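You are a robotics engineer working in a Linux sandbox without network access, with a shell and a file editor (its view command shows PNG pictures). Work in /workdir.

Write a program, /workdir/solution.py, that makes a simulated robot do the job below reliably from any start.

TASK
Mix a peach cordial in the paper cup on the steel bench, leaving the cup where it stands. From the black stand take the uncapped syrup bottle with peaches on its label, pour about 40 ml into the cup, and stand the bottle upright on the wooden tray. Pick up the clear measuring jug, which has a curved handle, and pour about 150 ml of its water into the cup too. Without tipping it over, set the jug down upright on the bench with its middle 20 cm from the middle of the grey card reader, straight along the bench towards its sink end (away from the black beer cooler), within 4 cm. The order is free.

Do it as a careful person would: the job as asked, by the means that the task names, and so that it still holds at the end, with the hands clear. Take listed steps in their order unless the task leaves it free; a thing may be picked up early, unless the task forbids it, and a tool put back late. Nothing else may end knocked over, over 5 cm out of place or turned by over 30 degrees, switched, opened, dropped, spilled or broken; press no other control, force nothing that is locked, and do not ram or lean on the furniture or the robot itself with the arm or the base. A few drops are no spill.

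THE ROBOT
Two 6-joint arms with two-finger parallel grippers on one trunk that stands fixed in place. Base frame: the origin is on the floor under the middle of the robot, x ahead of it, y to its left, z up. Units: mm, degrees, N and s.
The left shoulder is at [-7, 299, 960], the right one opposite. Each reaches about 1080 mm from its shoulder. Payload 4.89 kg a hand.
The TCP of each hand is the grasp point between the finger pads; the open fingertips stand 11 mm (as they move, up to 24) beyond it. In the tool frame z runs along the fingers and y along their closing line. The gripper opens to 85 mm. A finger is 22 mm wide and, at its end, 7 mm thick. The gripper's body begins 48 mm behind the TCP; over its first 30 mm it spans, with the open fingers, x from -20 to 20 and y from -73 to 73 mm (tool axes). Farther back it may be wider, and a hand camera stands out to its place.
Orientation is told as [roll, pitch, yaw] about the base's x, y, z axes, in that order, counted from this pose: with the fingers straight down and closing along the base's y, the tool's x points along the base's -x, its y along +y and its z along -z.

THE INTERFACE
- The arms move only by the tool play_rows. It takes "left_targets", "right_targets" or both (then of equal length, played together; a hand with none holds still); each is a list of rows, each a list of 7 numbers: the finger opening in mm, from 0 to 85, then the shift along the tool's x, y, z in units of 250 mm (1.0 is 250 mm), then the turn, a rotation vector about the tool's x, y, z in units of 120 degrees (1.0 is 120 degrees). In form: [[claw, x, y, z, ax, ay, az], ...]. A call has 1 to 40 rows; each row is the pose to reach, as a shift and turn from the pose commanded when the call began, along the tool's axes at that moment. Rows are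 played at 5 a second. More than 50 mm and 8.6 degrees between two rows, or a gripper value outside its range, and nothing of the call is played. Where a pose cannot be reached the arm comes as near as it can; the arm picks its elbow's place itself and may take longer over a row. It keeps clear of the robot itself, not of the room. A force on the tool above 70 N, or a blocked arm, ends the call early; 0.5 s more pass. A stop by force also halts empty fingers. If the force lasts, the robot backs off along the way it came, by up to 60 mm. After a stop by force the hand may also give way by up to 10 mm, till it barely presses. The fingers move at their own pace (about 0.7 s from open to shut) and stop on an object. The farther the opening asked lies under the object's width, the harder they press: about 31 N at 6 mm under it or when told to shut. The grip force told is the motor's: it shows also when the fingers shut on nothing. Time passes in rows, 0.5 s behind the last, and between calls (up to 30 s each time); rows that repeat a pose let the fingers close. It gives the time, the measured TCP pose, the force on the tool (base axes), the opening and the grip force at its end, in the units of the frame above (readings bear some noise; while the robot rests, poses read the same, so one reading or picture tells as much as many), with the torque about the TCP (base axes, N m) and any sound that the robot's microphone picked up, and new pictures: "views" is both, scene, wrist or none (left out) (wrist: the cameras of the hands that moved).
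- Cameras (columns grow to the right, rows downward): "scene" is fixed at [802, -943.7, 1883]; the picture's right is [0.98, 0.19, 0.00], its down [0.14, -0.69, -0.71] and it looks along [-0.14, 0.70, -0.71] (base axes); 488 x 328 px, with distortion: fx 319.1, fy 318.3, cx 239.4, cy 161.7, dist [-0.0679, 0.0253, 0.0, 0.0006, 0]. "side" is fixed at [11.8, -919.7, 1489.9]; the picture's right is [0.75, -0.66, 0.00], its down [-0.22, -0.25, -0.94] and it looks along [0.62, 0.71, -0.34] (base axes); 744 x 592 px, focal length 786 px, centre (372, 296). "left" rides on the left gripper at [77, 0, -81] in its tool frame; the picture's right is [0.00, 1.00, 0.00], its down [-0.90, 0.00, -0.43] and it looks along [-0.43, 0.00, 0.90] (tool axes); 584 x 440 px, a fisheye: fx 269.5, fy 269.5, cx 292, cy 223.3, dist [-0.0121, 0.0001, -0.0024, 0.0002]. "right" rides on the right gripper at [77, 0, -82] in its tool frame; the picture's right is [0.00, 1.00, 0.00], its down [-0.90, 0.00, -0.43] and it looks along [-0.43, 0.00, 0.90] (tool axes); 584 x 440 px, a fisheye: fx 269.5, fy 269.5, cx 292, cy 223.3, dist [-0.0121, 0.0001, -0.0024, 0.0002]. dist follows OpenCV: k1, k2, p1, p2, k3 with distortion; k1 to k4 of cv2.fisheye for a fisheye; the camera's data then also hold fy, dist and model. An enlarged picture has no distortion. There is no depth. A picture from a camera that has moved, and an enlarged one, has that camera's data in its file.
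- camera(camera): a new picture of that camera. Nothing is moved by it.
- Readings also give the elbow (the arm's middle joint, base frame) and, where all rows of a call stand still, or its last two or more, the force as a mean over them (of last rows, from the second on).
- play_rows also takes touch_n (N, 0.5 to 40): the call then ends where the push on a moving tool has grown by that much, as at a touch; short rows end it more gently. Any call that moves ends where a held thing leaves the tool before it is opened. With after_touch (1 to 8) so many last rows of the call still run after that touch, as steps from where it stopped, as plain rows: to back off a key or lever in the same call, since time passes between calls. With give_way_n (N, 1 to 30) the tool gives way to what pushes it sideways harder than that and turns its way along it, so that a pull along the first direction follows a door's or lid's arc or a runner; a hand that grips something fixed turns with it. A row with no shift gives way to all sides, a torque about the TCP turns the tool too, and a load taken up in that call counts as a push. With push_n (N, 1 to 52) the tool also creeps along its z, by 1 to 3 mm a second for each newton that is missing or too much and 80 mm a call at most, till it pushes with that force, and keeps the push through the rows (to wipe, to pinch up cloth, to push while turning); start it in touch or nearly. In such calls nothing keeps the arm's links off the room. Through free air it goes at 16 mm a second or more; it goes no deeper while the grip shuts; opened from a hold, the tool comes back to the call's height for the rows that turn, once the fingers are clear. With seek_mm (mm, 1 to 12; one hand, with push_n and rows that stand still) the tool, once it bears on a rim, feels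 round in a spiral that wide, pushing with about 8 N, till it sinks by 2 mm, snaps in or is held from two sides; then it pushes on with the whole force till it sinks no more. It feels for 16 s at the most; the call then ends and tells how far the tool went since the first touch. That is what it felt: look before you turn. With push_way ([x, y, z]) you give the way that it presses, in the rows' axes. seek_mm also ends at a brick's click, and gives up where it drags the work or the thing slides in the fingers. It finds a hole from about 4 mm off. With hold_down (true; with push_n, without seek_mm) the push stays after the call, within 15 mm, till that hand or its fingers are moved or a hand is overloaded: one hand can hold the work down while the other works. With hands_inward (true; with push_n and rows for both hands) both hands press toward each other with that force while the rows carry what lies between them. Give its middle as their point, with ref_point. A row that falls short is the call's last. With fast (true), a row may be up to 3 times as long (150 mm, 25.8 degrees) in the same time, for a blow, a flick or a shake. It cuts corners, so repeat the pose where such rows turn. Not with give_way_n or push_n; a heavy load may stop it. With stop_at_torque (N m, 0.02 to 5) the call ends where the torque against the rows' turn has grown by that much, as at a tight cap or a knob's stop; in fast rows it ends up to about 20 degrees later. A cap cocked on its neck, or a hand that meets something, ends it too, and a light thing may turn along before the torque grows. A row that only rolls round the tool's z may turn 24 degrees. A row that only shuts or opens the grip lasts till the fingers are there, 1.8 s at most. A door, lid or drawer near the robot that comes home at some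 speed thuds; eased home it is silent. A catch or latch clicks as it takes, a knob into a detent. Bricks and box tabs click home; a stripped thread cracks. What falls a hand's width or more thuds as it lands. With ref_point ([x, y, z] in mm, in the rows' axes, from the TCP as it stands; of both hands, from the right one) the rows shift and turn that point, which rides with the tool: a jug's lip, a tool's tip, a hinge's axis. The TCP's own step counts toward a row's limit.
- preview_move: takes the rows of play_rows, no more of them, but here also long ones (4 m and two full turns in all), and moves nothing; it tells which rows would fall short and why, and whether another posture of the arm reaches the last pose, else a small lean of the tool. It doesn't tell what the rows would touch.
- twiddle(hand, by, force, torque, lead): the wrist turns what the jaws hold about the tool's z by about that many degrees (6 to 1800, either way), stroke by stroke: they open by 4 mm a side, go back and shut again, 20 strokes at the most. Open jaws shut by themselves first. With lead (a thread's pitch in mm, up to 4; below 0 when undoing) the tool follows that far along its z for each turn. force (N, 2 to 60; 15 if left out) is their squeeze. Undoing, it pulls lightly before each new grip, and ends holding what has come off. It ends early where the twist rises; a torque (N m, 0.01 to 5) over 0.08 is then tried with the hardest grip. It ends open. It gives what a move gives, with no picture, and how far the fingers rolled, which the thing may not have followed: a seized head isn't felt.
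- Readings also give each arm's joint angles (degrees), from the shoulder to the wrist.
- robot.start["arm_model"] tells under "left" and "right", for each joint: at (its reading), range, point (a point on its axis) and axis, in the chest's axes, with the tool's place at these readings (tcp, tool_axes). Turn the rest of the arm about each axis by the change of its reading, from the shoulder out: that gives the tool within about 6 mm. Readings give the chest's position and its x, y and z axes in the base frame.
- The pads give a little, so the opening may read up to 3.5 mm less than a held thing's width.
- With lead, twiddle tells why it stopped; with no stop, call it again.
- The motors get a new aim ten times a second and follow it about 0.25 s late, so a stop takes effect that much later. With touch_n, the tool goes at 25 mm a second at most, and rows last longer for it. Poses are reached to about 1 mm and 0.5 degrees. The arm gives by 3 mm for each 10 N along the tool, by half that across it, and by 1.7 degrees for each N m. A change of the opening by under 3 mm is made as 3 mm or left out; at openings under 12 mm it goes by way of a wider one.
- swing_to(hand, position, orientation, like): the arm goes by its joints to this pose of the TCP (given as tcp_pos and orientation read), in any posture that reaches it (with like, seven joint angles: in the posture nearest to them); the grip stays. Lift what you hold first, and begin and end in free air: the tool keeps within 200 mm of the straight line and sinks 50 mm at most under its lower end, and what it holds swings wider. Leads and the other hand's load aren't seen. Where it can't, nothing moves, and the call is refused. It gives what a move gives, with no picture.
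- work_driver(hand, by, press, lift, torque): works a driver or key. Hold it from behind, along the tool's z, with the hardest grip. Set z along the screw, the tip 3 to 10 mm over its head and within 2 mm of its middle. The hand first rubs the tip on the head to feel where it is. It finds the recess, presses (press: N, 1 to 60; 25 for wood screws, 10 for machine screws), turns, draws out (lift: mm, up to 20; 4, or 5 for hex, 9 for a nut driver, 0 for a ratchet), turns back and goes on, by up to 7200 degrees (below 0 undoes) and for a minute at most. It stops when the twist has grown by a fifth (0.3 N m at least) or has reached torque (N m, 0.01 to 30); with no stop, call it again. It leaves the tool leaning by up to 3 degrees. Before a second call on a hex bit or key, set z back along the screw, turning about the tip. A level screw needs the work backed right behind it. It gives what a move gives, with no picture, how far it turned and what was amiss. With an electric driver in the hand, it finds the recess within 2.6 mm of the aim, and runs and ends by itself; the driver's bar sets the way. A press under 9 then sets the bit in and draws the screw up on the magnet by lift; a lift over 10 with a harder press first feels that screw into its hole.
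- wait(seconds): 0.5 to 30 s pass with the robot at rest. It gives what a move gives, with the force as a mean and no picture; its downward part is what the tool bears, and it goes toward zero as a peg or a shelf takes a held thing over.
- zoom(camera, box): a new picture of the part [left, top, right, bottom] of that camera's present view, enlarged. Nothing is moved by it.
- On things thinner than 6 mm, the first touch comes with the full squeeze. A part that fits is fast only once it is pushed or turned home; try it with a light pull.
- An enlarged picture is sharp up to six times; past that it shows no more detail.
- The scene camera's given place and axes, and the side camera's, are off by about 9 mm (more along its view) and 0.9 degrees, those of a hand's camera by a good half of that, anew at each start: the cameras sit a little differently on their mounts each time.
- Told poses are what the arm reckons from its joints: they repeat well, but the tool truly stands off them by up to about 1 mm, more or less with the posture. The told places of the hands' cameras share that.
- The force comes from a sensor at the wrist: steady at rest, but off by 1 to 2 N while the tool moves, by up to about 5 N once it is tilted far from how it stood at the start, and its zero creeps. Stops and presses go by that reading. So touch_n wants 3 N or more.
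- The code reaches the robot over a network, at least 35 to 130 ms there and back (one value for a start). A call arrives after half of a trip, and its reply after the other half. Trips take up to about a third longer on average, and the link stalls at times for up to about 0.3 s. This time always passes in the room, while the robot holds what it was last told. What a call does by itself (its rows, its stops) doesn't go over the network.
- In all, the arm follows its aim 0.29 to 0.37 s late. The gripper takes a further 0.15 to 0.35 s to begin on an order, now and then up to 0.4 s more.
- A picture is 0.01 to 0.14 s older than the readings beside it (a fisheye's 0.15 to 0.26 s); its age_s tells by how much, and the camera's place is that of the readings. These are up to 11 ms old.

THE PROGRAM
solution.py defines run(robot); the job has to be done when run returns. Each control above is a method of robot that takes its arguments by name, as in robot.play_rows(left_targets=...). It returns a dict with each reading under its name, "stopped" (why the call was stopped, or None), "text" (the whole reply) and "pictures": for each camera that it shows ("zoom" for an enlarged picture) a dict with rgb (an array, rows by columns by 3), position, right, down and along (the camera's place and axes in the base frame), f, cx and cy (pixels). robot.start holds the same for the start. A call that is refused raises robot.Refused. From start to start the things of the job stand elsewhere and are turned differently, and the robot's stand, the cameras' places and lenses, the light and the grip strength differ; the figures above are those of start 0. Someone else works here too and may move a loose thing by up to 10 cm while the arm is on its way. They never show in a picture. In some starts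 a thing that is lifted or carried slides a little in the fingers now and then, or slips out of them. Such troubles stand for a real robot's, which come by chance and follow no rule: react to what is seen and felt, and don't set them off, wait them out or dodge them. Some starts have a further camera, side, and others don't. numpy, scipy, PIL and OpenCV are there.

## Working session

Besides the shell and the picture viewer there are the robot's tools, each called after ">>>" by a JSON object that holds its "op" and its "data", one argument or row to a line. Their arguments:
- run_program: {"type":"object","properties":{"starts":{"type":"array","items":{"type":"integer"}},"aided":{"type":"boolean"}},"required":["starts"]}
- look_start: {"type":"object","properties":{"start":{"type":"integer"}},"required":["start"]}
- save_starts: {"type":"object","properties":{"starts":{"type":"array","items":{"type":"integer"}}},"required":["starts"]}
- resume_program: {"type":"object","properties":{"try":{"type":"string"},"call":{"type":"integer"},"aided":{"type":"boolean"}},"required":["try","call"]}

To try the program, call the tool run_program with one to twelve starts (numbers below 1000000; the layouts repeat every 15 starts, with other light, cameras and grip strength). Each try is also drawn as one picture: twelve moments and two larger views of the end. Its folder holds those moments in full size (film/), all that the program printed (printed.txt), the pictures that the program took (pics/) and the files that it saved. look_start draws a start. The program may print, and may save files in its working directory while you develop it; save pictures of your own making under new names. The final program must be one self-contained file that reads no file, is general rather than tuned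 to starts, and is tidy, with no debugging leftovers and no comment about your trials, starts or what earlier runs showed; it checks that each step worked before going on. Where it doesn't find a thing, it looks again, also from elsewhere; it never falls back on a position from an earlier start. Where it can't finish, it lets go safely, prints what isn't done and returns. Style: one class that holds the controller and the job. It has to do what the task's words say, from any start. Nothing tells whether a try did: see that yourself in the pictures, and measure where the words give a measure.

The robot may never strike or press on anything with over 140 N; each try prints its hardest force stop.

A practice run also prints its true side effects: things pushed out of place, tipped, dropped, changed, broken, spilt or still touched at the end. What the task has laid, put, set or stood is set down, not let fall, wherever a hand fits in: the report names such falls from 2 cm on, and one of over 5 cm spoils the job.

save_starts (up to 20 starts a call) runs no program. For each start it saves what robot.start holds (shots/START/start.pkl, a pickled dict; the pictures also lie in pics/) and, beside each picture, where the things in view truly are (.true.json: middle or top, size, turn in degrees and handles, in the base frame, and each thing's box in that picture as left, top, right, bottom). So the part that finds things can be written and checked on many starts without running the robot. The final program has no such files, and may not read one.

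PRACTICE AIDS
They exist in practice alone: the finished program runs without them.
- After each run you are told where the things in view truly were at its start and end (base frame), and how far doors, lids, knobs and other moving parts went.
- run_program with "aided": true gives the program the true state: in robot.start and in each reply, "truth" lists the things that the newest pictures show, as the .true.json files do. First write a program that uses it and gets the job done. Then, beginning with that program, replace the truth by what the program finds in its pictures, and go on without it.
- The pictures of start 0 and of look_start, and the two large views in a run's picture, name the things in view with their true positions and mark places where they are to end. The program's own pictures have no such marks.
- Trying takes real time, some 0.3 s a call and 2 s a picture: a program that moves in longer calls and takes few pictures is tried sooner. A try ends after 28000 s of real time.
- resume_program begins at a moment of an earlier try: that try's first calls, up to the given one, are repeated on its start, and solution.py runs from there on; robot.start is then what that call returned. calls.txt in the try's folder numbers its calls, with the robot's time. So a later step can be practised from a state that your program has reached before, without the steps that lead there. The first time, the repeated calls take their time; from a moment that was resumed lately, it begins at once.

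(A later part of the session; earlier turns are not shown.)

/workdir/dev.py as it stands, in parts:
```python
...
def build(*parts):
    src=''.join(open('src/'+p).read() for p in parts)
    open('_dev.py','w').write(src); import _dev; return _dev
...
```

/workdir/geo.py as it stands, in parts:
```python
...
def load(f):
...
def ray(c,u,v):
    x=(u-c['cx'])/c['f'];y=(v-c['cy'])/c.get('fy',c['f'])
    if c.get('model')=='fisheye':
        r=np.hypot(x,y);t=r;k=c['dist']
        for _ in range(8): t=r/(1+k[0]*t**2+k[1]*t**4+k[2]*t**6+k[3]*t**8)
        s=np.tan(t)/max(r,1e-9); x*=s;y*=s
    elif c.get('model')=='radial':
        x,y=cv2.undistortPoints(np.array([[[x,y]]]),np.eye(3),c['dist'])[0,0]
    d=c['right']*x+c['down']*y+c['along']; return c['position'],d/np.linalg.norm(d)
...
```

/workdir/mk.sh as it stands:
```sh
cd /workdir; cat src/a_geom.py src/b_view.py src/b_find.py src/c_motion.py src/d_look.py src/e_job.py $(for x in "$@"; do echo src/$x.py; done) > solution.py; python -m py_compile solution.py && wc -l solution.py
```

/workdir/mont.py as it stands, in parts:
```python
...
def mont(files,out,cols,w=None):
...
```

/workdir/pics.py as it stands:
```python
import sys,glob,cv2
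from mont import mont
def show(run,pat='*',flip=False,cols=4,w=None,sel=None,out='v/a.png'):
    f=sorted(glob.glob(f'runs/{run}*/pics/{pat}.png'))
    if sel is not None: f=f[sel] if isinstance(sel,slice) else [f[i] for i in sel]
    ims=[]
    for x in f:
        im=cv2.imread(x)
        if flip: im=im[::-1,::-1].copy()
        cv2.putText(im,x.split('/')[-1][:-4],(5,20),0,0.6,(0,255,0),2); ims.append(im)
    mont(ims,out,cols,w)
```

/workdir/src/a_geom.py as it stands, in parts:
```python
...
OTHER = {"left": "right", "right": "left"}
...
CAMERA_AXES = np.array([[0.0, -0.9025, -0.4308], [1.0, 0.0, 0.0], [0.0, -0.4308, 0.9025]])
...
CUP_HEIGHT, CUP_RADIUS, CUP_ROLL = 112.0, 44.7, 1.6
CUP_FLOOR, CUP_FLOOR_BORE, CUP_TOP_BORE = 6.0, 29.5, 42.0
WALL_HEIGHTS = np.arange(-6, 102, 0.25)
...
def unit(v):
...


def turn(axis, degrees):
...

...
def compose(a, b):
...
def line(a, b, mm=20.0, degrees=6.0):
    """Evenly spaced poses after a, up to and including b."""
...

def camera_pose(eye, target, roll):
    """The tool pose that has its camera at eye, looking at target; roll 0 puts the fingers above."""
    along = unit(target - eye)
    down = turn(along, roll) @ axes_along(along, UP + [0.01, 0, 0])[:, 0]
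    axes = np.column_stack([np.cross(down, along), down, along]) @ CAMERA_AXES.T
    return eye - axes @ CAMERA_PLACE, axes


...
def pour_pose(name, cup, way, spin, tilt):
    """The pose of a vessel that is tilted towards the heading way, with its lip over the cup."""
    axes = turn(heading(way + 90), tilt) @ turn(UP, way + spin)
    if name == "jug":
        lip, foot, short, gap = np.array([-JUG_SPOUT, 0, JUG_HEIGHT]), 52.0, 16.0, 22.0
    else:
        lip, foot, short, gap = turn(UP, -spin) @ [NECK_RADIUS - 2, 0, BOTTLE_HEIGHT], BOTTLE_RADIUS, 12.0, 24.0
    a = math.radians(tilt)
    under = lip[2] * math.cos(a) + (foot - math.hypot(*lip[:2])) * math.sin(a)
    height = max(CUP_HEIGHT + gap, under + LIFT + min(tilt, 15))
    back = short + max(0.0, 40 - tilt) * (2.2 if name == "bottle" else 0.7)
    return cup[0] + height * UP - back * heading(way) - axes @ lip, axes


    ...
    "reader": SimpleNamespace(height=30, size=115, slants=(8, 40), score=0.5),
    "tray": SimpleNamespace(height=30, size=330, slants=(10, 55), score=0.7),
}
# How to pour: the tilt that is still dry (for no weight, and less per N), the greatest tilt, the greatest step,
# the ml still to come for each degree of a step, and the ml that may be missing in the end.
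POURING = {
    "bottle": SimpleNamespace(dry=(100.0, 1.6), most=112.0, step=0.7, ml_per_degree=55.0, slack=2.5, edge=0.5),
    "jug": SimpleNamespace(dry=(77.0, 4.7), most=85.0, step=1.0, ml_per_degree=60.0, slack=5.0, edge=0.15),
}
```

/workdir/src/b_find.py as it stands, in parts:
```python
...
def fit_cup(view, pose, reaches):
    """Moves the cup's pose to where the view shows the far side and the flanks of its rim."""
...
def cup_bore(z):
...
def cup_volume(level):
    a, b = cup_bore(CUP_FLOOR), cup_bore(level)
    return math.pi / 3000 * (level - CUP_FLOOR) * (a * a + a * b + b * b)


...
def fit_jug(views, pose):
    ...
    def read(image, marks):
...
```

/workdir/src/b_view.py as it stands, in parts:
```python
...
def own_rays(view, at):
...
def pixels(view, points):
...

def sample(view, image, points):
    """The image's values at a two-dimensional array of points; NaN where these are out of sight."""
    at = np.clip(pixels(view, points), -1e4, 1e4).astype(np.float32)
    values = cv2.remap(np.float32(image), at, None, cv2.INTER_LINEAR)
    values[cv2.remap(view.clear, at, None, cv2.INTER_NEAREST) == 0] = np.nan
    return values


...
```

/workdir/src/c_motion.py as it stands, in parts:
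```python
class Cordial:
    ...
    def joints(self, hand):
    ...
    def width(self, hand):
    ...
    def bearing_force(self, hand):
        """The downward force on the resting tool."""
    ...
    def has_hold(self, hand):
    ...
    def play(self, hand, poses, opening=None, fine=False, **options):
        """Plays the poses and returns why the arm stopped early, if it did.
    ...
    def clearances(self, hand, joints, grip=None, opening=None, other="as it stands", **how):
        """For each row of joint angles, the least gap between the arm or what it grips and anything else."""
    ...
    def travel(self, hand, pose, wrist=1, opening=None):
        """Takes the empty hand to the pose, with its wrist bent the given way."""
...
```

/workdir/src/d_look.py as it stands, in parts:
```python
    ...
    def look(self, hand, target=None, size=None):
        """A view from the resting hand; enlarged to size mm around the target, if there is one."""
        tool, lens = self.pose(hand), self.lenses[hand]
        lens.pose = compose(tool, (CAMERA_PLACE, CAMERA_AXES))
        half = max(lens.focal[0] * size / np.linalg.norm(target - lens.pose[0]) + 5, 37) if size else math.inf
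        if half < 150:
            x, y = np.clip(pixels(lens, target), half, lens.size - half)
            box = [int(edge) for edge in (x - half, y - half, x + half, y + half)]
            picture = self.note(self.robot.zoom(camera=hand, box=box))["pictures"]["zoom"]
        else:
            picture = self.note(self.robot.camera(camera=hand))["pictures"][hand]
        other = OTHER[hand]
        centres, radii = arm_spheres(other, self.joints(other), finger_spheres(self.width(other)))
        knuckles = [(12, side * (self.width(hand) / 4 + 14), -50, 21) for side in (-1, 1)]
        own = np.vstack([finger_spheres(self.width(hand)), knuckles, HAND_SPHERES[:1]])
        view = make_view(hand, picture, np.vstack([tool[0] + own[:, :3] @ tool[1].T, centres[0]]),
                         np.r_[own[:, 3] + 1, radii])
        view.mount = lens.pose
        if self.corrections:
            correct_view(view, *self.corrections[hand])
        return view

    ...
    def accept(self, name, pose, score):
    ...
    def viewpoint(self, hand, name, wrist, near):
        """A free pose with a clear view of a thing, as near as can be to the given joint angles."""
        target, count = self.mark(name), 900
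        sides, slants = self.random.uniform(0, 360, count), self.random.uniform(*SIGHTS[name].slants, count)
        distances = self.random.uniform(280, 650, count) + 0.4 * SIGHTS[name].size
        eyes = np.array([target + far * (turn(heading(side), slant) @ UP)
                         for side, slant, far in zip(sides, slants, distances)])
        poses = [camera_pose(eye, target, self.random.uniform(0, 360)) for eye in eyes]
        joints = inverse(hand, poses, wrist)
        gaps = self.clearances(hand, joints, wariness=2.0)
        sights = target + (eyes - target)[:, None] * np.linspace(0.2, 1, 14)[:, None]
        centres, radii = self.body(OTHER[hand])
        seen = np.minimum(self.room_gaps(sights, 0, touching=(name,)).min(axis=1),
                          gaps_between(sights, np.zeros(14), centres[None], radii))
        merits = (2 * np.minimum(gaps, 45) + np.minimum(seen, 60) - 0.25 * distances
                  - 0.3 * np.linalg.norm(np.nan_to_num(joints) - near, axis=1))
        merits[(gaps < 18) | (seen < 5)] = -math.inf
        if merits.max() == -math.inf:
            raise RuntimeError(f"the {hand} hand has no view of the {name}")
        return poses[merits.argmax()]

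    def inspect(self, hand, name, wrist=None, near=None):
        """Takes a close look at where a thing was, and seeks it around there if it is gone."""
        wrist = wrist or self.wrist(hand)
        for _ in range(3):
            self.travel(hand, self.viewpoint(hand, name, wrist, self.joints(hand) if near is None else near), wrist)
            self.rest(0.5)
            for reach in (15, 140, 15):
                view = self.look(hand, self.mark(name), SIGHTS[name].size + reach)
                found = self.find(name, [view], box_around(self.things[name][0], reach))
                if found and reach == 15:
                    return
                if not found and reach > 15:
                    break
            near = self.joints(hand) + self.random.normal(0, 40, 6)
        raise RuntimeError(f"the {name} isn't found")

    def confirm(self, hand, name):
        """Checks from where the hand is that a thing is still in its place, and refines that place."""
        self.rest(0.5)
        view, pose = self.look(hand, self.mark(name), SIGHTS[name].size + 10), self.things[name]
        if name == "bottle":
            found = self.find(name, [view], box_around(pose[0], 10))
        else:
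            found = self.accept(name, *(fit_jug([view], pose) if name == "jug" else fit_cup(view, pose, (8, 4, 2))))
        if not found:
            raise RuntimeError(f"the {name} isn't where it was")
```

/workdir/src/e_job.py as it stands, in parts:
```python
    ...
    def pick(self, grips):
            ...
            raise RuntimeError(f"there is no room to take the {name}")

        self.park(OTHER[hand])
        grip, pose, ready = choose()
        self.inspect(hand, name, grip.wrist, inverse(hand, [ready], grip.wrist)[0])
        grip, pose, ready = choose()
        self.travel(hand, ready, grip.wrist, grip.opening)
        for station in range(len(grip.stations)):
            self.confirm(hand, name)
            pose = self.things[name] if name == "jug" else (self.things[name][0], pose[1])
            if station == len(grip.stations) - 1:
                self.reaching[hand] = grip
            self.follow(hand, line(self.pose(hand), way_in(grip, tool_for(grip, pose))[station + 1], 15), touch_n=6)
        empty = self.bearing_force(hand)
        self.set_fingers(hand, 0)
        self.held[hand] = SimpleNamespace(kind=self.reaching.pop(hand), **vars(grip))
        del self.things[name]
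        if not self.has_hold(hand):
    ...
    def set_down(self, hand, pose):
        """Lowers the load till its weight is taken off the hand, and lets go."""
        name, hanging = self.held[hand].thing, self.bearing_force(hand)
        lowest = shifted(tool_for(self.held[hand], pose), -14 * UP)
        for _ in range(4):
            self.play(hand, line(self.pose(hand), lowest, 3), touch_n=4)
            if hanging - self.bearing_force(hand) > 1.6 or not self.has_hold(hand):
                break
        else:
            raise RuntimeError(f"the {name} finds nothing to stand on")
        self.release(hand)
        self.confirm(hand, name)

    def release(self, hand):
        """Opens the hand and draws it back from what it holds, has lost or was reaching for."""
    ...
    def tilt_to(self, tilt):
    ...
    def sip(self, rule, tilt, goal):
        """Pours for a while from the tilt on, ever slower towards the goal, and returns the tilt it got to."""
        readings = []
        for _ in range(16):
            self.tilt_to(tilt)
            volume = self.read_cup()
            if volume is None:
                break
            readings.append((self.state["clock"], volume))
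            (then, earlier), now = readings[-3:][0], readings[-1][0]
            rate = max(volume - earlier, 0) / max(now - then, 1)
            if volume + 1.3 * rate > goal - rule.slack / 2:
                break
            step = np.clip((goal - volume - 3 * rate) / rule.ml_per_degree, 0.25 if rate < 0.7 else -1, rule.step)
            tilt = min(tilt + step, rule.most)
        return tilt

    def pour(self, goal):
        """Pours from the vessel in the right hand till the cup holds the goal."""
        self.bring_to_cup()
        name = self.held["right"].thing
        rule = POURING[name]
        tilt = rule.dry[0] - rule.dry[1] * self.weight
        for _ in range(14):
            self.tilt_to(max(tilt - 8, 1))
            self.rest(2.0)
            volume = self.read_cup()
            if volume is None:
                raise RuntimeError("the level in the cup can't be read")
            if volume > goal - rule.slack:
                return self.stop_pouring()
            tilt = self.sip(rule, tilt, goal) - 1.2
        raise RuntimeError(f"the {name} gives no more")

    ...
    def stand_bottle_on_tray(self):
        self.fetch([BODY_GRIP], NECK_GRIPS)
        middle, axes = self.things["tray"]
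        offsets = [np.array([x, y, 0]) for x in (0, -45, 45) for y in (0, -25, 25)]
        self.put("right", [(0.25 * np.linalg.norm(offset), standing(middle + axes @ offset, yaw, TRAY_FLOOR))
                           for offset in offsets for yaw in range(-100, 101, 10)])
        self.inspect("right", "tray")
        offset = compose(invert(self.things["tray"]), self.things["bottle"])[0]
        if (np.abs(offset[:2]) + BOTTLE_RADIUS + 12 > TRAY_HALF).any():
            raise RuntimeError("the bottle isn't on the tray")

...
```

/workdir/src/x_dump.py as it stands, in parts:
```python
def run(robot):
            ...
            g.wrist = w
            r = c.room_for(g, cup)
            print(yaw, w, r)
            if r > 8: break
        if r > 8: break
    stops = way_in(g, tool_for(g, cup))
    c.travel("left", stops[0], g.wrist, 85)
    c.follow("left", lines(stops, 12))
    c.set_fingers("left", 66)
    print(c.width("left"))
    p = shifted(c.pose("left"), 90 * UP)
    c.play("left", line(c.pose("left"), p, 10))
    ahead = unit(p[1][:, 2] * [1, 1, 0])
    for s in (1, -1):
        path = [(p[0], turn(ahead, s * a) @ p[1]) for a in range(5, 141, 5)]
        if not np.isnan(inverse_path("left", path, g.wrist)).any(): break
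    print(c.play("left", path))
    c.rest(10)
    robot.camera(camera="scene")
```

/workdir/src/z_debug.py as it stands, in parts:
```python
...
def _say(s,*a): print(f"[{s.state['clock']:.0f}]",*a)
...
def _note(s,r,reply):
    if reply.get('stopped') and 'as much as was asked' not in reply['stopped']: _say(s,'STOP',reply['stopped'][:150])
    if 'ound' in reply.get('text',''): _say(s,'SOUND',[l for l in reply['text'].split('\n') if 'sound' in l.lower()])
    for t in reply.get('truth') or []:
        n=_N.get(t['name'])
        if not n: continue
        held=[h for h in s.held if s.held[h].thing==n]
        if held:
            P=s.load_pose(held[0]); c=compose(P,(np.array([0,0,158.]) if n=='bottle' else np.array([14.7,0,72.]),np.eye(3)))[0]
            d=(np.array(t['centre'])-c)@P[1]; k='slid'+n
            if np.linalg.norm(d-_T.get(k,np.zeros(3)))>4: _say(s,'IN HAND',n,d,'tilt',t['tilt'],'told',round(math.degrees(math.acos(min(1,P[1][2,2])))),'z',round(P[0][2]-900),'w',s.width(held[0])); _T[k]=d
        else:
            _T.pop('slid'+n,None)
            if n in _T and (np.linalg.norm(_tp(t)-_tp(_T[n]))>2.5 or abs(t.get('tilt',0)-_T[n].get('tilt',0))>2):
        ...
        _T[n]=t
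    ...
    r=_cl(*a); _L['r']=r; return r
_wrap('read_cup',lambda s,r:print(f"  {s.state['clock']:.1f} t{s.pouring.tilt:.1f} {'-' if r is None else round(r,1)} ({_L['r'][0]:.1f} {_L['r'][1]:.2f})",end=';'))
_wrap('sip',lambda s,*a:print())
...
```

```bash
cd /workdir; grep -n "t80.3\|t46.3\|t48.1\|t54.9" runs/013_start0/printed.txt
```

```text
20:  155.4 t80.3 0.0 (12.0 0.20);  156.9 t88.3 0.0 (7.4 0.22);  157.9 t89.0 0.0 (12.3 0.19);  158.9 t89.7 0.0 (8.1 0.21);  159.9 t90.4 0.0 (12.5 0.19);  160.9 t91.1 0.0 (8.1 0.21);  161.9 t91.8 0.0 (7.4 0.21);  162.9 t92.5 0.0 (7.5 0.21);  163.9 t93.2 0.0 (12.0 0.20);  165.0 t93.9 0.0 (8.0 0.22);  166.0 t94.6 0.0 (7.6 0.22);  167.0 t95.3 0.0 (8.0 0.21);  168.0 t96.0 0.0 (7.8 0.21);  169.0 t96.7 0.0 (12.2 0.20);  170.1 t97.4 0.0 (8.3 0.21);  171.1 t98.1 0.0 (8.0 0.24);  172.1 t98.8 -4.5 (4.3 0.68);
95:  513.0 t46.3 38.2 (19.2 0.99);  514.2 t54.3 39.0 (19.5 0.99);  515.2 t55.3 39.0 (19.5 0.99);  516.2 t56.3 39.5 (19.7 0.99);  517.2 t57.3 - (23.8 0.39);
96:  521.4 t48.1 45.9 (21.8 0.99);  522.6 t56.1 45.7 (21.7 1.00);  523.6 t57.1 45.9 (21.8 1.00);  524.6 t58.1 50.7 (23.3 0.96);  525.6 t59.1 59.2 (26.0 0.93);  526.6 t60.1 72.9 (30.2 0.97);  527.6 t61.1 88.9 (35.0 0.94);  528.7 t62.0 106.9 (40.2 0.98);  529.7 t62.6 120.5 (44.0 0.99);  530.9 t62.9 138.6 (48.9 0.98);  531.9 t63.1 148.4 (51.5 0.99);  532.9 t63.1 155.1 (53.2 1.00);  533.9 t63.2 160.1 (54.5 0.99);  535.0 t63.4 164.0 (55.5 1.00);  536.0 t63.6 168.6 (56.7 1.00);  537.0 t63.7 170.8 (57.2 1.00);  538.0 t63.9 171.8 (57.5 1.00);
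97:  542.0 t54.9 173.8 (58.0 0.99);  543.2 t62.9 174.1 (58.1 0.99);  544.2 t63.1 174.8 (58.2 0.99);  545.2 t63.3 174.8 (58.3 0.99);  546.2 t63.6 175.8 (58.5 0.99);  547.2 t63.8 176.5 (58.7 0.99);  548.2 t64.0 178.8 (59.2 0.99);  549.2 t64.0 180.8 (59.8 0.99);  550.2 t64.1 181.8 (60.0 0.99);  551.3 t64.1 182.8 (60.2 0.99);  552.3 t64.2 183.8 (60.5 0.99);  553.3 t64.2 184.6 (60.7 0.99);  554.3 t64.2 184.8 (60.8 0.99);  555.3 t64.5 185.9 (61.0 0.99);
```

```bash
cd /workdir && sed -i 's/c.set_fingers("left", 66)/c.set_fingers("left", 55)/; s/^    c.play("left", line(c.pose("left"), p, 10))/    print(c.play("left", line(c.pose("left"), p, 6)), c.width("left"), c.bearing_force("left"))/' src/x_dump.py && sh mk.sh x_dump
```

```text
1597 solution.py
```

>>> {"op": "resume_program", "data": {
  "try": "013_start0",
  "call": 447
}}

```text
start 0: the program ran to its end; ended at 700 s after 12 calls; force stops 0; side effects: paper cup tipped; paper cup broken; spilled 192 ml or g; paper cup was pushed out of place; paper cup is still touched; something was spilt; picture: runs/016_start0/film.png
truly, at the start (base frame, mm): peach syrup bottle middle [766.0, 381.0, 1058.0], turned -48.0 degrees; paper cup middle [699.0, 121.0, 956.0], turned 103.0 degrees; serving tray top [960.0, -475.0, 909.0], turned -90.0 degrees; measuring jug middle [590.0, -212.0, 972.0], turned 4.0 degrees; steel work bench top [770.0, -510.0, 900.0], turned -90.0 degrees
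truly, at the end (base frame, mm): peach syrup bottle middle [961.0, -475.0, 1067.0], turned -72.0 degrees; paper cup middle [701.0, 124.0, 1058.0], turned -106.0 degrees; serving tray top [960.0, -475.0, 909.0], turned -90.0 degrees; measuring jug middle [700.0, -293.0, 972.0], turned -52.0 degrees; steel work bench top [770.0, -510.0, 900.0], turned -90.0 degrees; card reader one key middle [673.0, -71.0, 934.0], slid to -0.0 (shut 0.0, open 2.0); card reader four key middle [657.0, -71.0, 931.0], slid to -0.0 (shut 0.0, open 2.0); card reader seven key middle [641.0, -71.0, 928.0], slid to -0.0 (shut 0.0, open 2.0); card reader two key middle [673.0, -88.0, 934.0], slid to -0.0 (shut 0.0, open 2.0); card reader cancel key middle [624.0, -71.0, 925.0], slid to -0.0 (shut 0.0, open 2.0); card reader five key middle [657.0, -88.0, 931.0], slid to -0.0 (shut 0.0, open 2.0); card reader middle [698.0, -88.0, 926.0], turned -90.0 degrees; card reader eight key middle [641.0, -88.0, 928.0], slid to -0.0 (shut 0.0, open 2.0); card reader zero key middle [624.0, -88.0, 925.0], slid to -0.0 (shut 0.0, open 2.0); card reader three key middle [673.0, -104.0, 934.0], slid to -0.0 (shut 0.0, open 2.0); card reader six key middle [657.0, -104.0, 931.0], slid to -0.0 (shut 0.0, open 2.0)
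truly, parts that move: chilled water tap handle turns from 0 (shut) to 48 (open) degrees: 0 at the start, 0 to 0 on the way, 0 at the end; beer tap handle turns from 0 (shut) to 48 (open) degrees: 0 at the start, 0 to 0 on the way, 0 at the end; card reader cancel key slides from 0 (shut) to 2 (open) mm: -0 at the start, -0 to -0 on the way, -0 at the end; card reader seven key slides from 0 (shut) to 2 (open) mm: -0 at the start, -0 to -0 on the way, -0 at the end; card reader four key slides from 0 (shut) to 2 (open) mm: -0 at the start, -0 to -0 on the way, -0 at the end; card reader one key slides from 0 (shut) to 2 (open) mm: -0 at the start, -0 to -0 on the way, -0 at the end; card reader zero key slides from 0 (shut) to 2 (open) mm: -0 at the start, -0 to -0 on the way, -0 at the end; card reader eight key slides from 0 (shut) to 2 (open) mm: -0 at the start, -0 to -0 on the way, -0 at the end
0 1 -inf
0 -1 34.505332355400924
58.5
None 58.5 4.2
None
```

```bash
cd /workdir && awk '$2>460 && $2<485 || $2>585' runs/013_start0/calls.txt | grep -v "play_rows\|wait" | tr '\n' ';'; ls runs/013_start0/pics | grep png | tail -75 | tr '\n' ' '
```

```text
301 464.7 s zoom;304 467.5 s zoom;307 473.1 s camera;409 592.0 s zoom;412 595.3 s zoom;415 598.3 s zoom;418 603.9 s camera;435 633.3 s zoom;438 638.3 s zoom;439 638.5 s camera;440 639.9 s zoom;443 644.0 s zoom;446 647.7 s zoom;258_right.png 259_right.png 262_right.png 263_right.png 266_zoom.png 269_zoom.png 273_zoom.png 287_zoom.png 290_right.png 291_right.png 294_right.png 295_right.png 298_right.png 299_right.png 303_zoom.png 306_zoom.png 309_zoom.png 323_zoom.png 326_right.png 327_right.png 330_right.png 331_right.png 334_right.png 340_zoom.png 343_zoom.png 346_right.png 355_zoom.png 361_zoom.png 364_zoom.png 366_zoom.png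 368_zoom.png 370_zoom.png 372_zoom.png 375_zoom.png 377_zoom.png 379_zoom.png 381_zoom.png 383_zoom.png 385_zoom.png 387_zoom.png 389_zoom.png 391_zoom.png 393_zoom.png 395_zoom.png 398_zoom.png 400_zoom.png 402_zoom.png 404_zoom.png 406_zoom.png 408_zoom.png 411_zoom.png 413_zoom.png 415_zoom.png 417_zoom.png 419_zoom.png 421_zoom.png 423_zoom.png 425_zoom.png 427_zoom.png 429_zoom.png 431_zoom.png 433_zoom.png 435_zoom.png 437_zoom.png 440_zoom.png 452_zoom.png 456_zoom.png 459_zoom.png 462_right.png 480_zoom.png 483_zoom.png 484_right.png 485_zoom.png 488_zoom.png 491_zoom.png 
```

```bash
cd /workdir && python -c "
from pics import *
f=['340_zoom','343_zoom','346_right','452_zoom','456_zoom','459_zoom','462_right','480_zoom','483_zoom','484_right','485_zoom','488_zoom']
ims=[]
for x in f:
    im=cv2.imread(f'runs/013_start0/pics/{x}.png'); print(im.shape,end=' '); cv2.putText(im,x,(5,20),0,0.7,(0,255,0),2); ims.append(im)
mont(ims,'v/a.png',4,480)
"
```

```text
(584, 584, 3) (584, 584, 3) (440, 584, 3) (584, 584, 3) (584, 584, 3) (584, 584, 3) (440, 584, 3) (584, 584, 3) (584, 584, 3) (440, 584, 3) (584, 584, 3) (584, 584, 3) 
```

View /workdir/v/a.png

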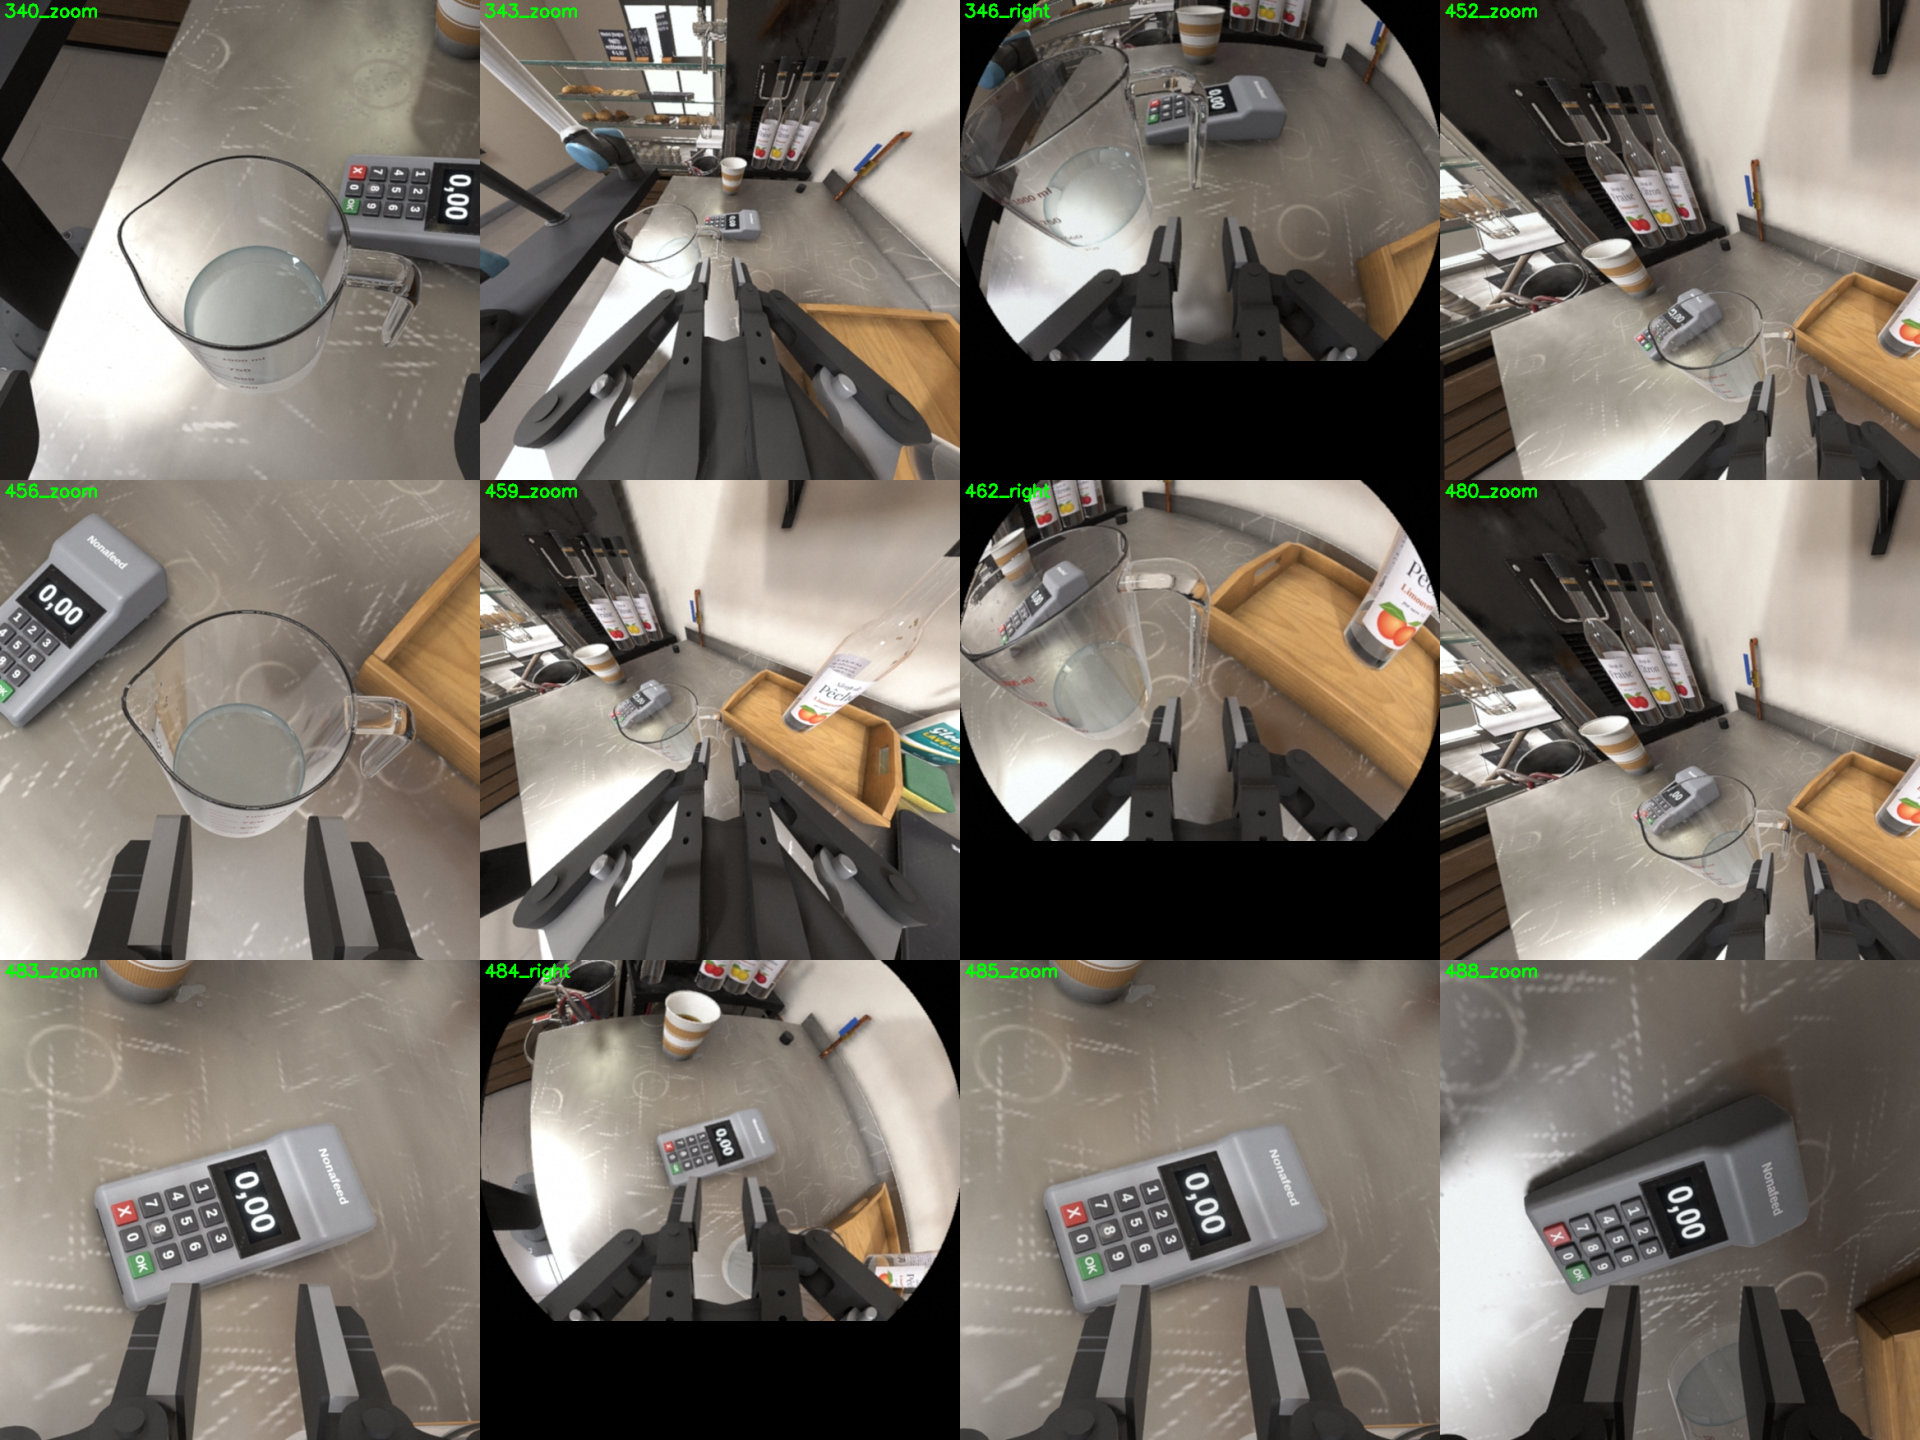

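```bash
cd /workdir && for f in 340 343 452 456 459 480 483; do python -c "
import json;c=json.load(open('runs/013_start0/pics/${f}_zoom.json'));print($f,{k:c[k] for k in c if k not in ('right','down','truth')})"; done; python -c "
from pics import *
f=['355_zoom','361_zoom','364_zoom','368_zoom','370_zoom','372_zoom','375_zoom','379_zoom','383_zoom','387_zoom','393_zoom','408_zoom','411_zoom','423_zoom','437_zoom','440_zoom']
ims=[]
for x in f:
    im=cv2.imread(f'runs/013_start0/pics/{x}.png'); cv2.putText(im,x,(5,20),0,0.7,(0,255,0),2); ims.append(im)
mont(ims,'v/a.png',4,420)
"
```

```text
340 {'position': [643.4, -349.9, 1326.4], 'along': [-0.2098, 0.4262, -0.88], 'f': 705.5, 'cx': 293.4, 'cy': 294.4, 'age_s': 0.211}
343 {'position': [679.3, -328.1, 1182.2], 'along': [-0.0311, 0.5664, -0.8235], 'f': 136.2, 'cx': 291.8, 'cy': 291.8, 'age_s': 0.181}
452 {'position': [659.6, -434.4, 1185.5], 'along': [0.4351, 0.3675, -0.822], 'f': 198.0, 'cx': 424.6, 'cy': 424.6, 'age_s': 0.187}
456 {'position': [595.2, -346.7, 1348.2], 'along': [0.2957, 0.2014, -0.9338], 'f': 718.3, 'cx': 295.2, 'cy': 296.1, 'age_s': 0.204}
459 {'position': [676.4, -427.6, 1181.4], 'along': [0.4327, 0.3735, -0.8205], 'f': 136.2, 'cx': 291.8, 'cy': 291.8, 'age_s': 0.185}
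480 {'position': [659.2, -433.7, 1184.6], 'along': [0.4393, 0.3632, -0.8217], 'f': 197.1, 'cx': 422.6, 'cy': 422.6, 'age_s': 0.189}
483 {'position': [556.5, -156.6, 1219.2], 'along': [0.4315, 0.2112, -0.8771], 'f': 618.4, 'cx': 296.4, 'cy': 297.1, 'age_s': 0.193}
```

View /workdir/v/a.png

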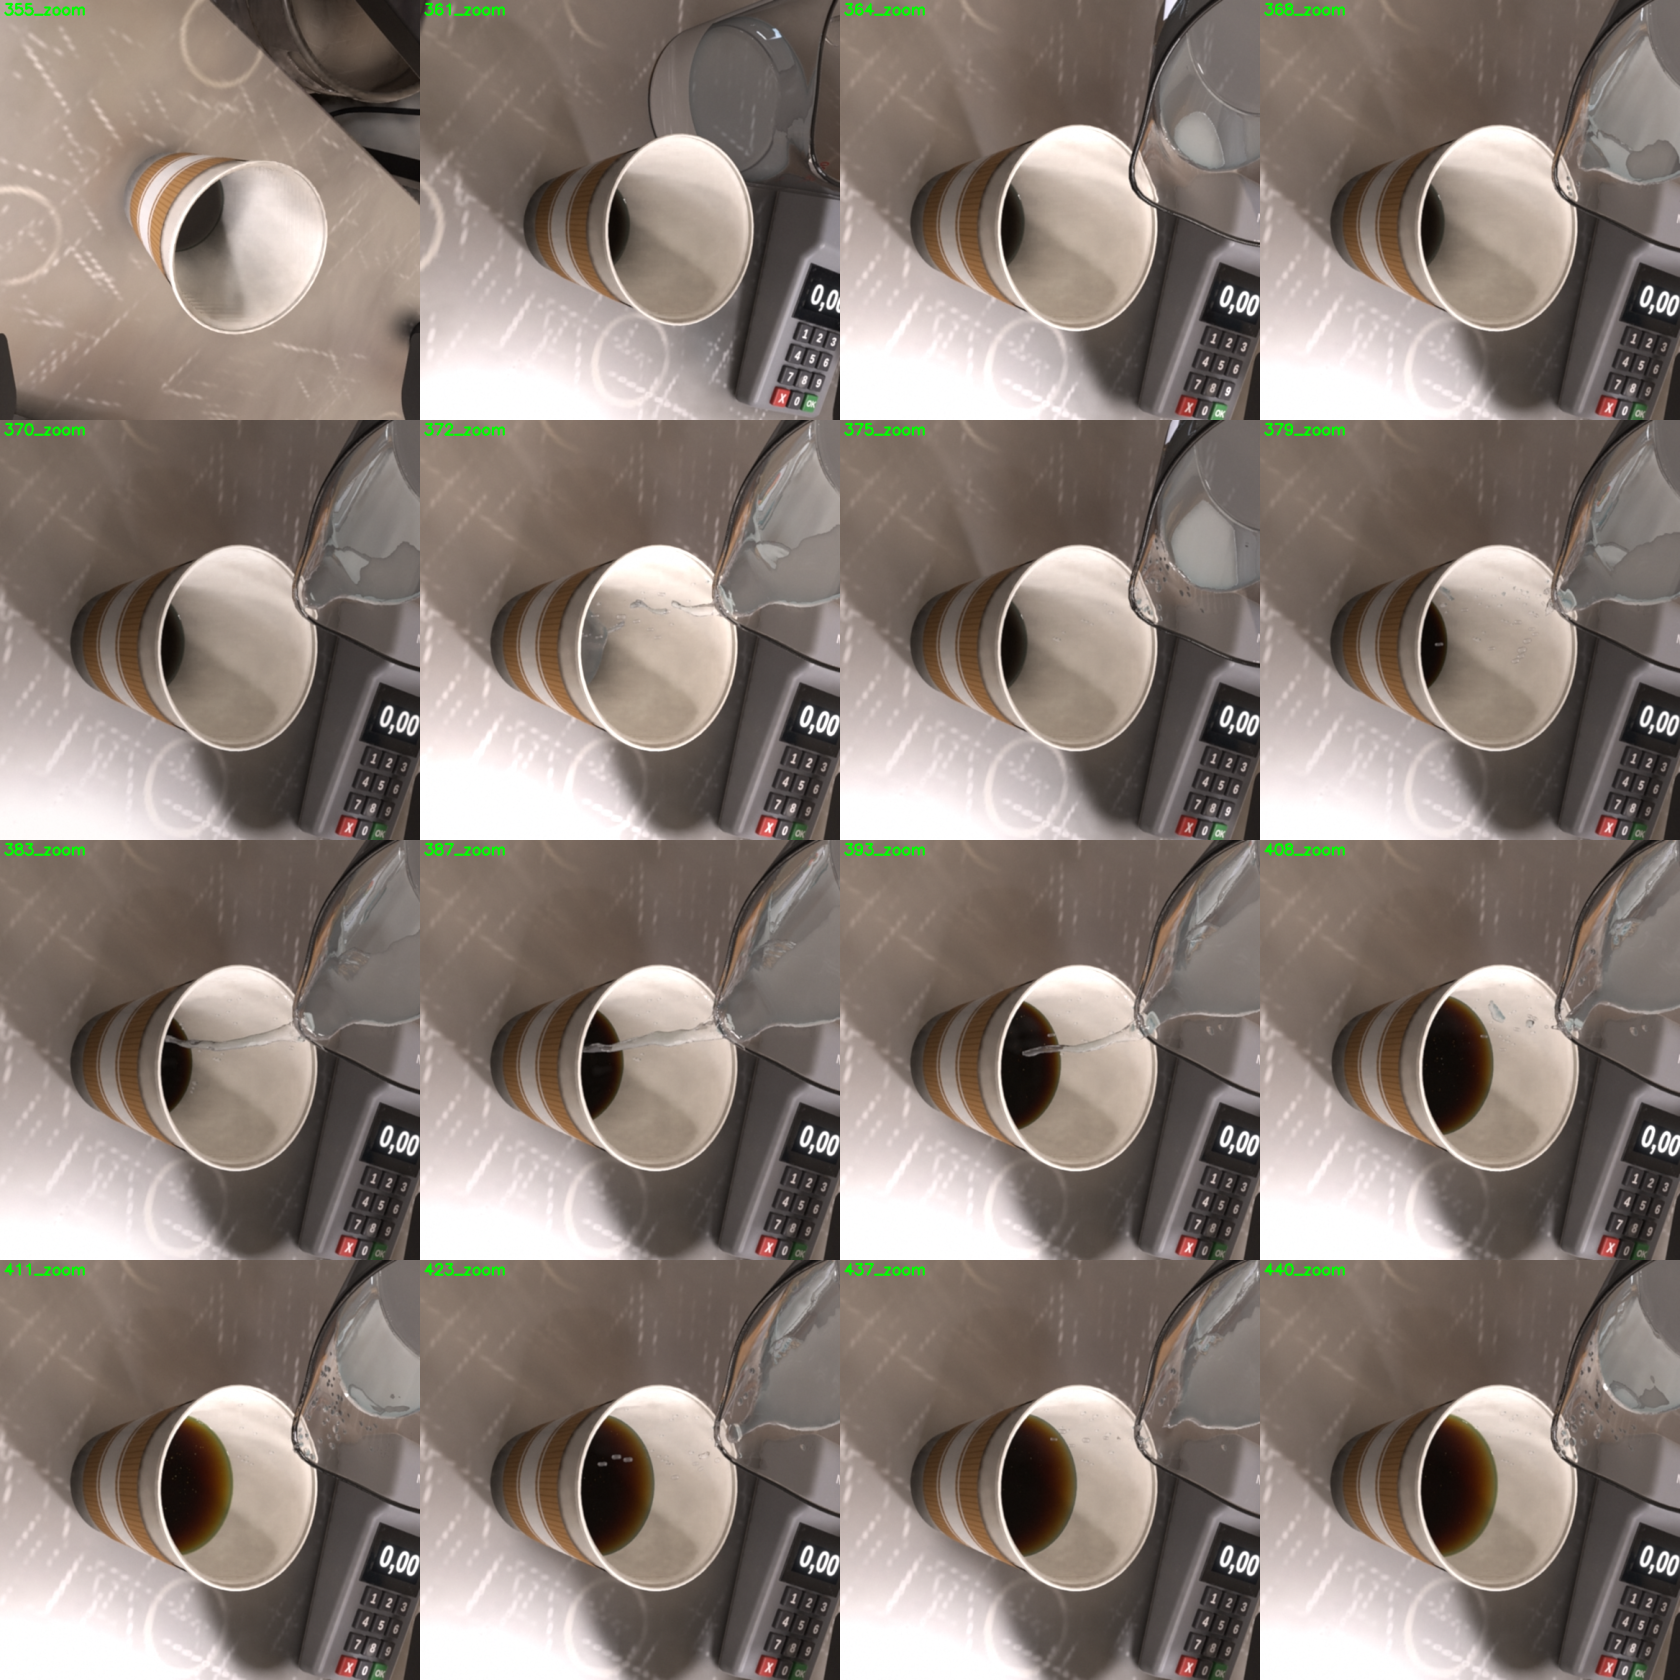

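```bash
cd /workdir && python - <<'EOF'
import re
def sub(f,a,b,n=1):
    s=open(f).read(); assert s.count(a)>=1,(f,a); open(f,'w').write(s.replace(a,b))
A='src/a_geom.py'; F='src/b_find.py'; L='src/d_look.py'; J='src/e_job.py'
sub(A,"= 6.0, 29.5, 42.0","= 2.5, 29.1, 42.0")
sub(F,"a, b = cup_bore(CUP_FLOOR), cup_bore(level)","a, b = cup_bore(CUP_FLOOR) - 0.4, cup_bore(level) - 0.4")
sub(A,'slants=(10, 55), score=0.7)','slants=(10, 55), score=0.45)')
sub(A,"52.0, 16.0, 22.0","52.0, 6.0, 30.0")
sub(A,'back = short + max(0.0, 40 - tilt) * (2.2 if name == "bottle" else 0.7)','back = short + (2.2 * max(0.0, 40 - tilt) if name == "bottle" else 0.75 * max(0.0, 55 - tilt))')
sub(A,'''# the ml still to come for each degree of a step, and the ml that may be missing in the end.''','''# the ml still to come for each degree of a step, the least flow in ml a second, the ml that may be missing
# in the end, and the contrast of the drink's edge.''')
sub(A,"ml_per_degree=55.0, slack=2.5","ml_per_degree=55.0, trickle=2.0, slack=3.5")
sub(A,"ml_per_degree=60.0, slack=5.0","ml_per_degree=60.0, trickle=7.0, slack=8.0")
sub(A,'''def camera_pose(eye, target, roll):
    """The tool pose that has its camera at eye, looking at target; roll 0 puts the fingers above."""''','''def camera_pose(eye, target, roll):
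    """The tool pose that has its camera at eye, and the target in view well clear of the fingers."""''')
sub(A,"axes = np.column_stack([np.cross(down, along), down, along]) @ CAMERA_AXES.T","axes = np.column_stack([np.cross(down, along), down, along]) @ turn([-1, 0, 0], 6) @ CAMERA_AXES.T")
sub(L,'''        half = max(lens.focal[0] * size / np.linalg.norm(target - lens.pose[0]) + 5, 37) if size else math.inf
        if half < 150:
            x, y = np.clip(pixels(lens, target), half, lens.size - half)
            box = [int(edge) for edge in (x - half, y - half, x + half, y + half)]
''','''        box = size and zoom_box(lens, target, size)
        if box:
''')
sub('src/b_view.py','''def sample(view''','''def zoom_box(lens, target, size):
    """The part of a fisheye's picture that shows size mm around the target, if enlarging it shows more."""
    half = max(lens.focal[0] * size / np.linalg.norm(target - lens.pose[0]) + 5, 37)
    if half > 150:
        return None
    middle = np.clip(pixels(lens, target), half, lens.size - half)
    rays = own_rays(lens, middle + half * np.array([(0, 0), (-1, -1), (-1, 1), (1, -1), (1, 1)]))
    spread = np.ptp(rays[:, :2] / np.maximum(rays[:, 2:], 0.01), axis=0).max()
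    return [int(edge) for edge in (*(middle - half), *(middle + half))] if spread * rays[0, 2] < 1.7 else None


def sample(view''')
sub(L,"gaps = self.clearances(hand, joints, wariness=2.0)","gaps = self.clearances(hand, joints, opening=85, wariness=2.0)")
sub(L,"            self.travel(hand, self.viewpoint(hand, name, wrist, self.joints(hand) if near is None else near), wrist)","            self.travel(hand, self.viewpoint(hand, name, wrist, self.joints(hand) if near is None else near), wrist, 85)")
sub(L,'''        else:
            found = self.accept(name, *(fit_jug([view], pose) if name == "jug" else fit_cup(view, pose, (8, 4, 2))))
''','''        elif name == "cup":
            found = self.accept(name, *fit_cup(view, pose, (8, 4, 2)))
        else:
            fitted, score = fit_jug([view], pose)
            found = self.accept(name, pose, score * (np.linalg.norm(fitted[0] - pose[0]) < 7))
''')
sub(J,'''            self.confirm(hand, name)
            pose = self.things''','''            if name == "bottle" or station == 0:
                self.confirm(hand, name)
            pose = self.things''')
sub(J,'''            self.play(hand, line(self.pose(hand), lowest, 3), touch_n=4)
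            if hanging - self.bearing_force(hand) > 1.6 or not self.has_hold(hand):
                break
        else:
            raise RuntimeError(f"the {name} finds nothing to stand on")
        self.release(hand)
        self.confirm(hand, name)''','''            height = self.pose(hand)[0][2]
            touched = self.play(hand, line(self.pose(hand), lowest, 3), touch_n=4)
            borne = hanging - self.bearing_force(hand)
            if borne > 2 or (touched and height - self.pose(hand)[0][2] < 1.5) or not self.has_hold(hand):
                break
        else:
            raise RuntimeError(f"the {name} finds nothing to stand on")
        self.release(hand)''')
sub(J,'''        self.inspect("right", "tray")
''','''        self.confirm("right", "bottle")
        self.inspect("right", "tray")
''')
sub(J,"for _ in range(16):\n            self.tilt_to(tilt)","for _ in range(40):\n            self.tilt_to(tilt)")
sub(J,"if volume + 1.3 * rate > goal - rule.slack / 2:","if volume + 1.5 * rate > goal - 1 or (tilt == rule.most and rate < 0.3):")
sub(J,"0.25 if rate < 0.7 else -1","0.3 if rate < rule.trickle else -0.2")
sub(J,"for _ in range(14):","for _ in range(8):")
sub('src/z_debug.py',"if reply.get('stopped') and 'as much as was asked' not in reply['stopped']: _say(s,'STOP',reply['stopped'][:150])","if reply.get('stopped') and 'as much as was asked' not in reply['stopped']: _say(s,'STOP',reply['stopped'][:150],[s.pose(h)[0] for h in OTHER],[s.width(h) for h in OTHER])")
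sub('src/z_debug.py','''print(f"  {s.state['clock']:.1f} t{s.pouring.tilt:.1f} {'-' if r is None else round(r,1)} ({_L['r'][0]:.1f} {_L['r'][1]:.2f})",end=';'))''','''print(f" {s.pouring.tilt:.1f}:{'-' if r is None else round(r)}({_L['r'][1]*100:.0f})",end=''))''')
EOF
python - <<'EOF'
import sys; sys.path.insert(0,'/workdir')
import os; os.chdir('/workdir')
from dev import *
M=build('a_geom.py','b_view.py','b_find.py','c_motion.py','d_look.py','e_job.py')
print(M.cup_volume(19.3),M.cup_volume(61.5))
P=M.camera_pose(np.array([500,0,1300.]),np.array([600,100,900.]),70); cam=M.compose(P,(M.CAMERA_PLACE,M.CAMERA_AXES)); print(M.unit((np.array([600,100,900.])-cam[0])@cam[1])*100)
EOF
sh mk.sh z_debug; OMP_NUM_THREADS=1 python t4.py 0 1 2 3 5
```

```text
46.540208658457104 192.6344228355257
[  0.  -10.5  99.5]
1632 solution.py
== 1
Done: 41 ml of syrup and 168 ml of water.
    659 rows 10 s carry23z30 | put bottle [860.  70.] 0 room 129 | way 160,-90 | carry41z90 | put bottle [ 926. -500.] 20 room 46 | carry36z30 | way 120,180 | carry24z30 | put jug [ 578. -258.] -50 room 51
== 2
Done: 41 ml of syrup and 168 ml of water.
    726 rows 14 s carry18z30 | put bottle [635. 260.] 20 room 96 | carry12z30 | way 260,90 | carry56z90 | put bottle [ 998. -336.] -20 room 47 | carry38z30 | way 180,180 | carry32z30 | put jug [ 581. -267.] -20 room 51
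== 3
Done: 41 ml of syrup and 168 ml of water.
    685 rows 12 s carry16z30 | put bottle [725. 210.] 20 room 94 | way 150,-90 | carry66z90 | put bottle [ 987. -404.] 10 room 46 | carry44z30 | way 350,180 | carry44z30 | put jug [ 683. -255.] 140 room 51
== 5
Done: 41 ml of syrup and 168 ml of water.
    670 rows 11 s carry15z30 | put bottle [770. 160.] 20 room 89 | carry11z30 | way 170,-90 | carry50z90 | put bottle [ 966. -410.] 30 room 49 | carry40z30 | way 10,180 | carry37z30 | put jug [ 570. -238.] 160 room 43
```

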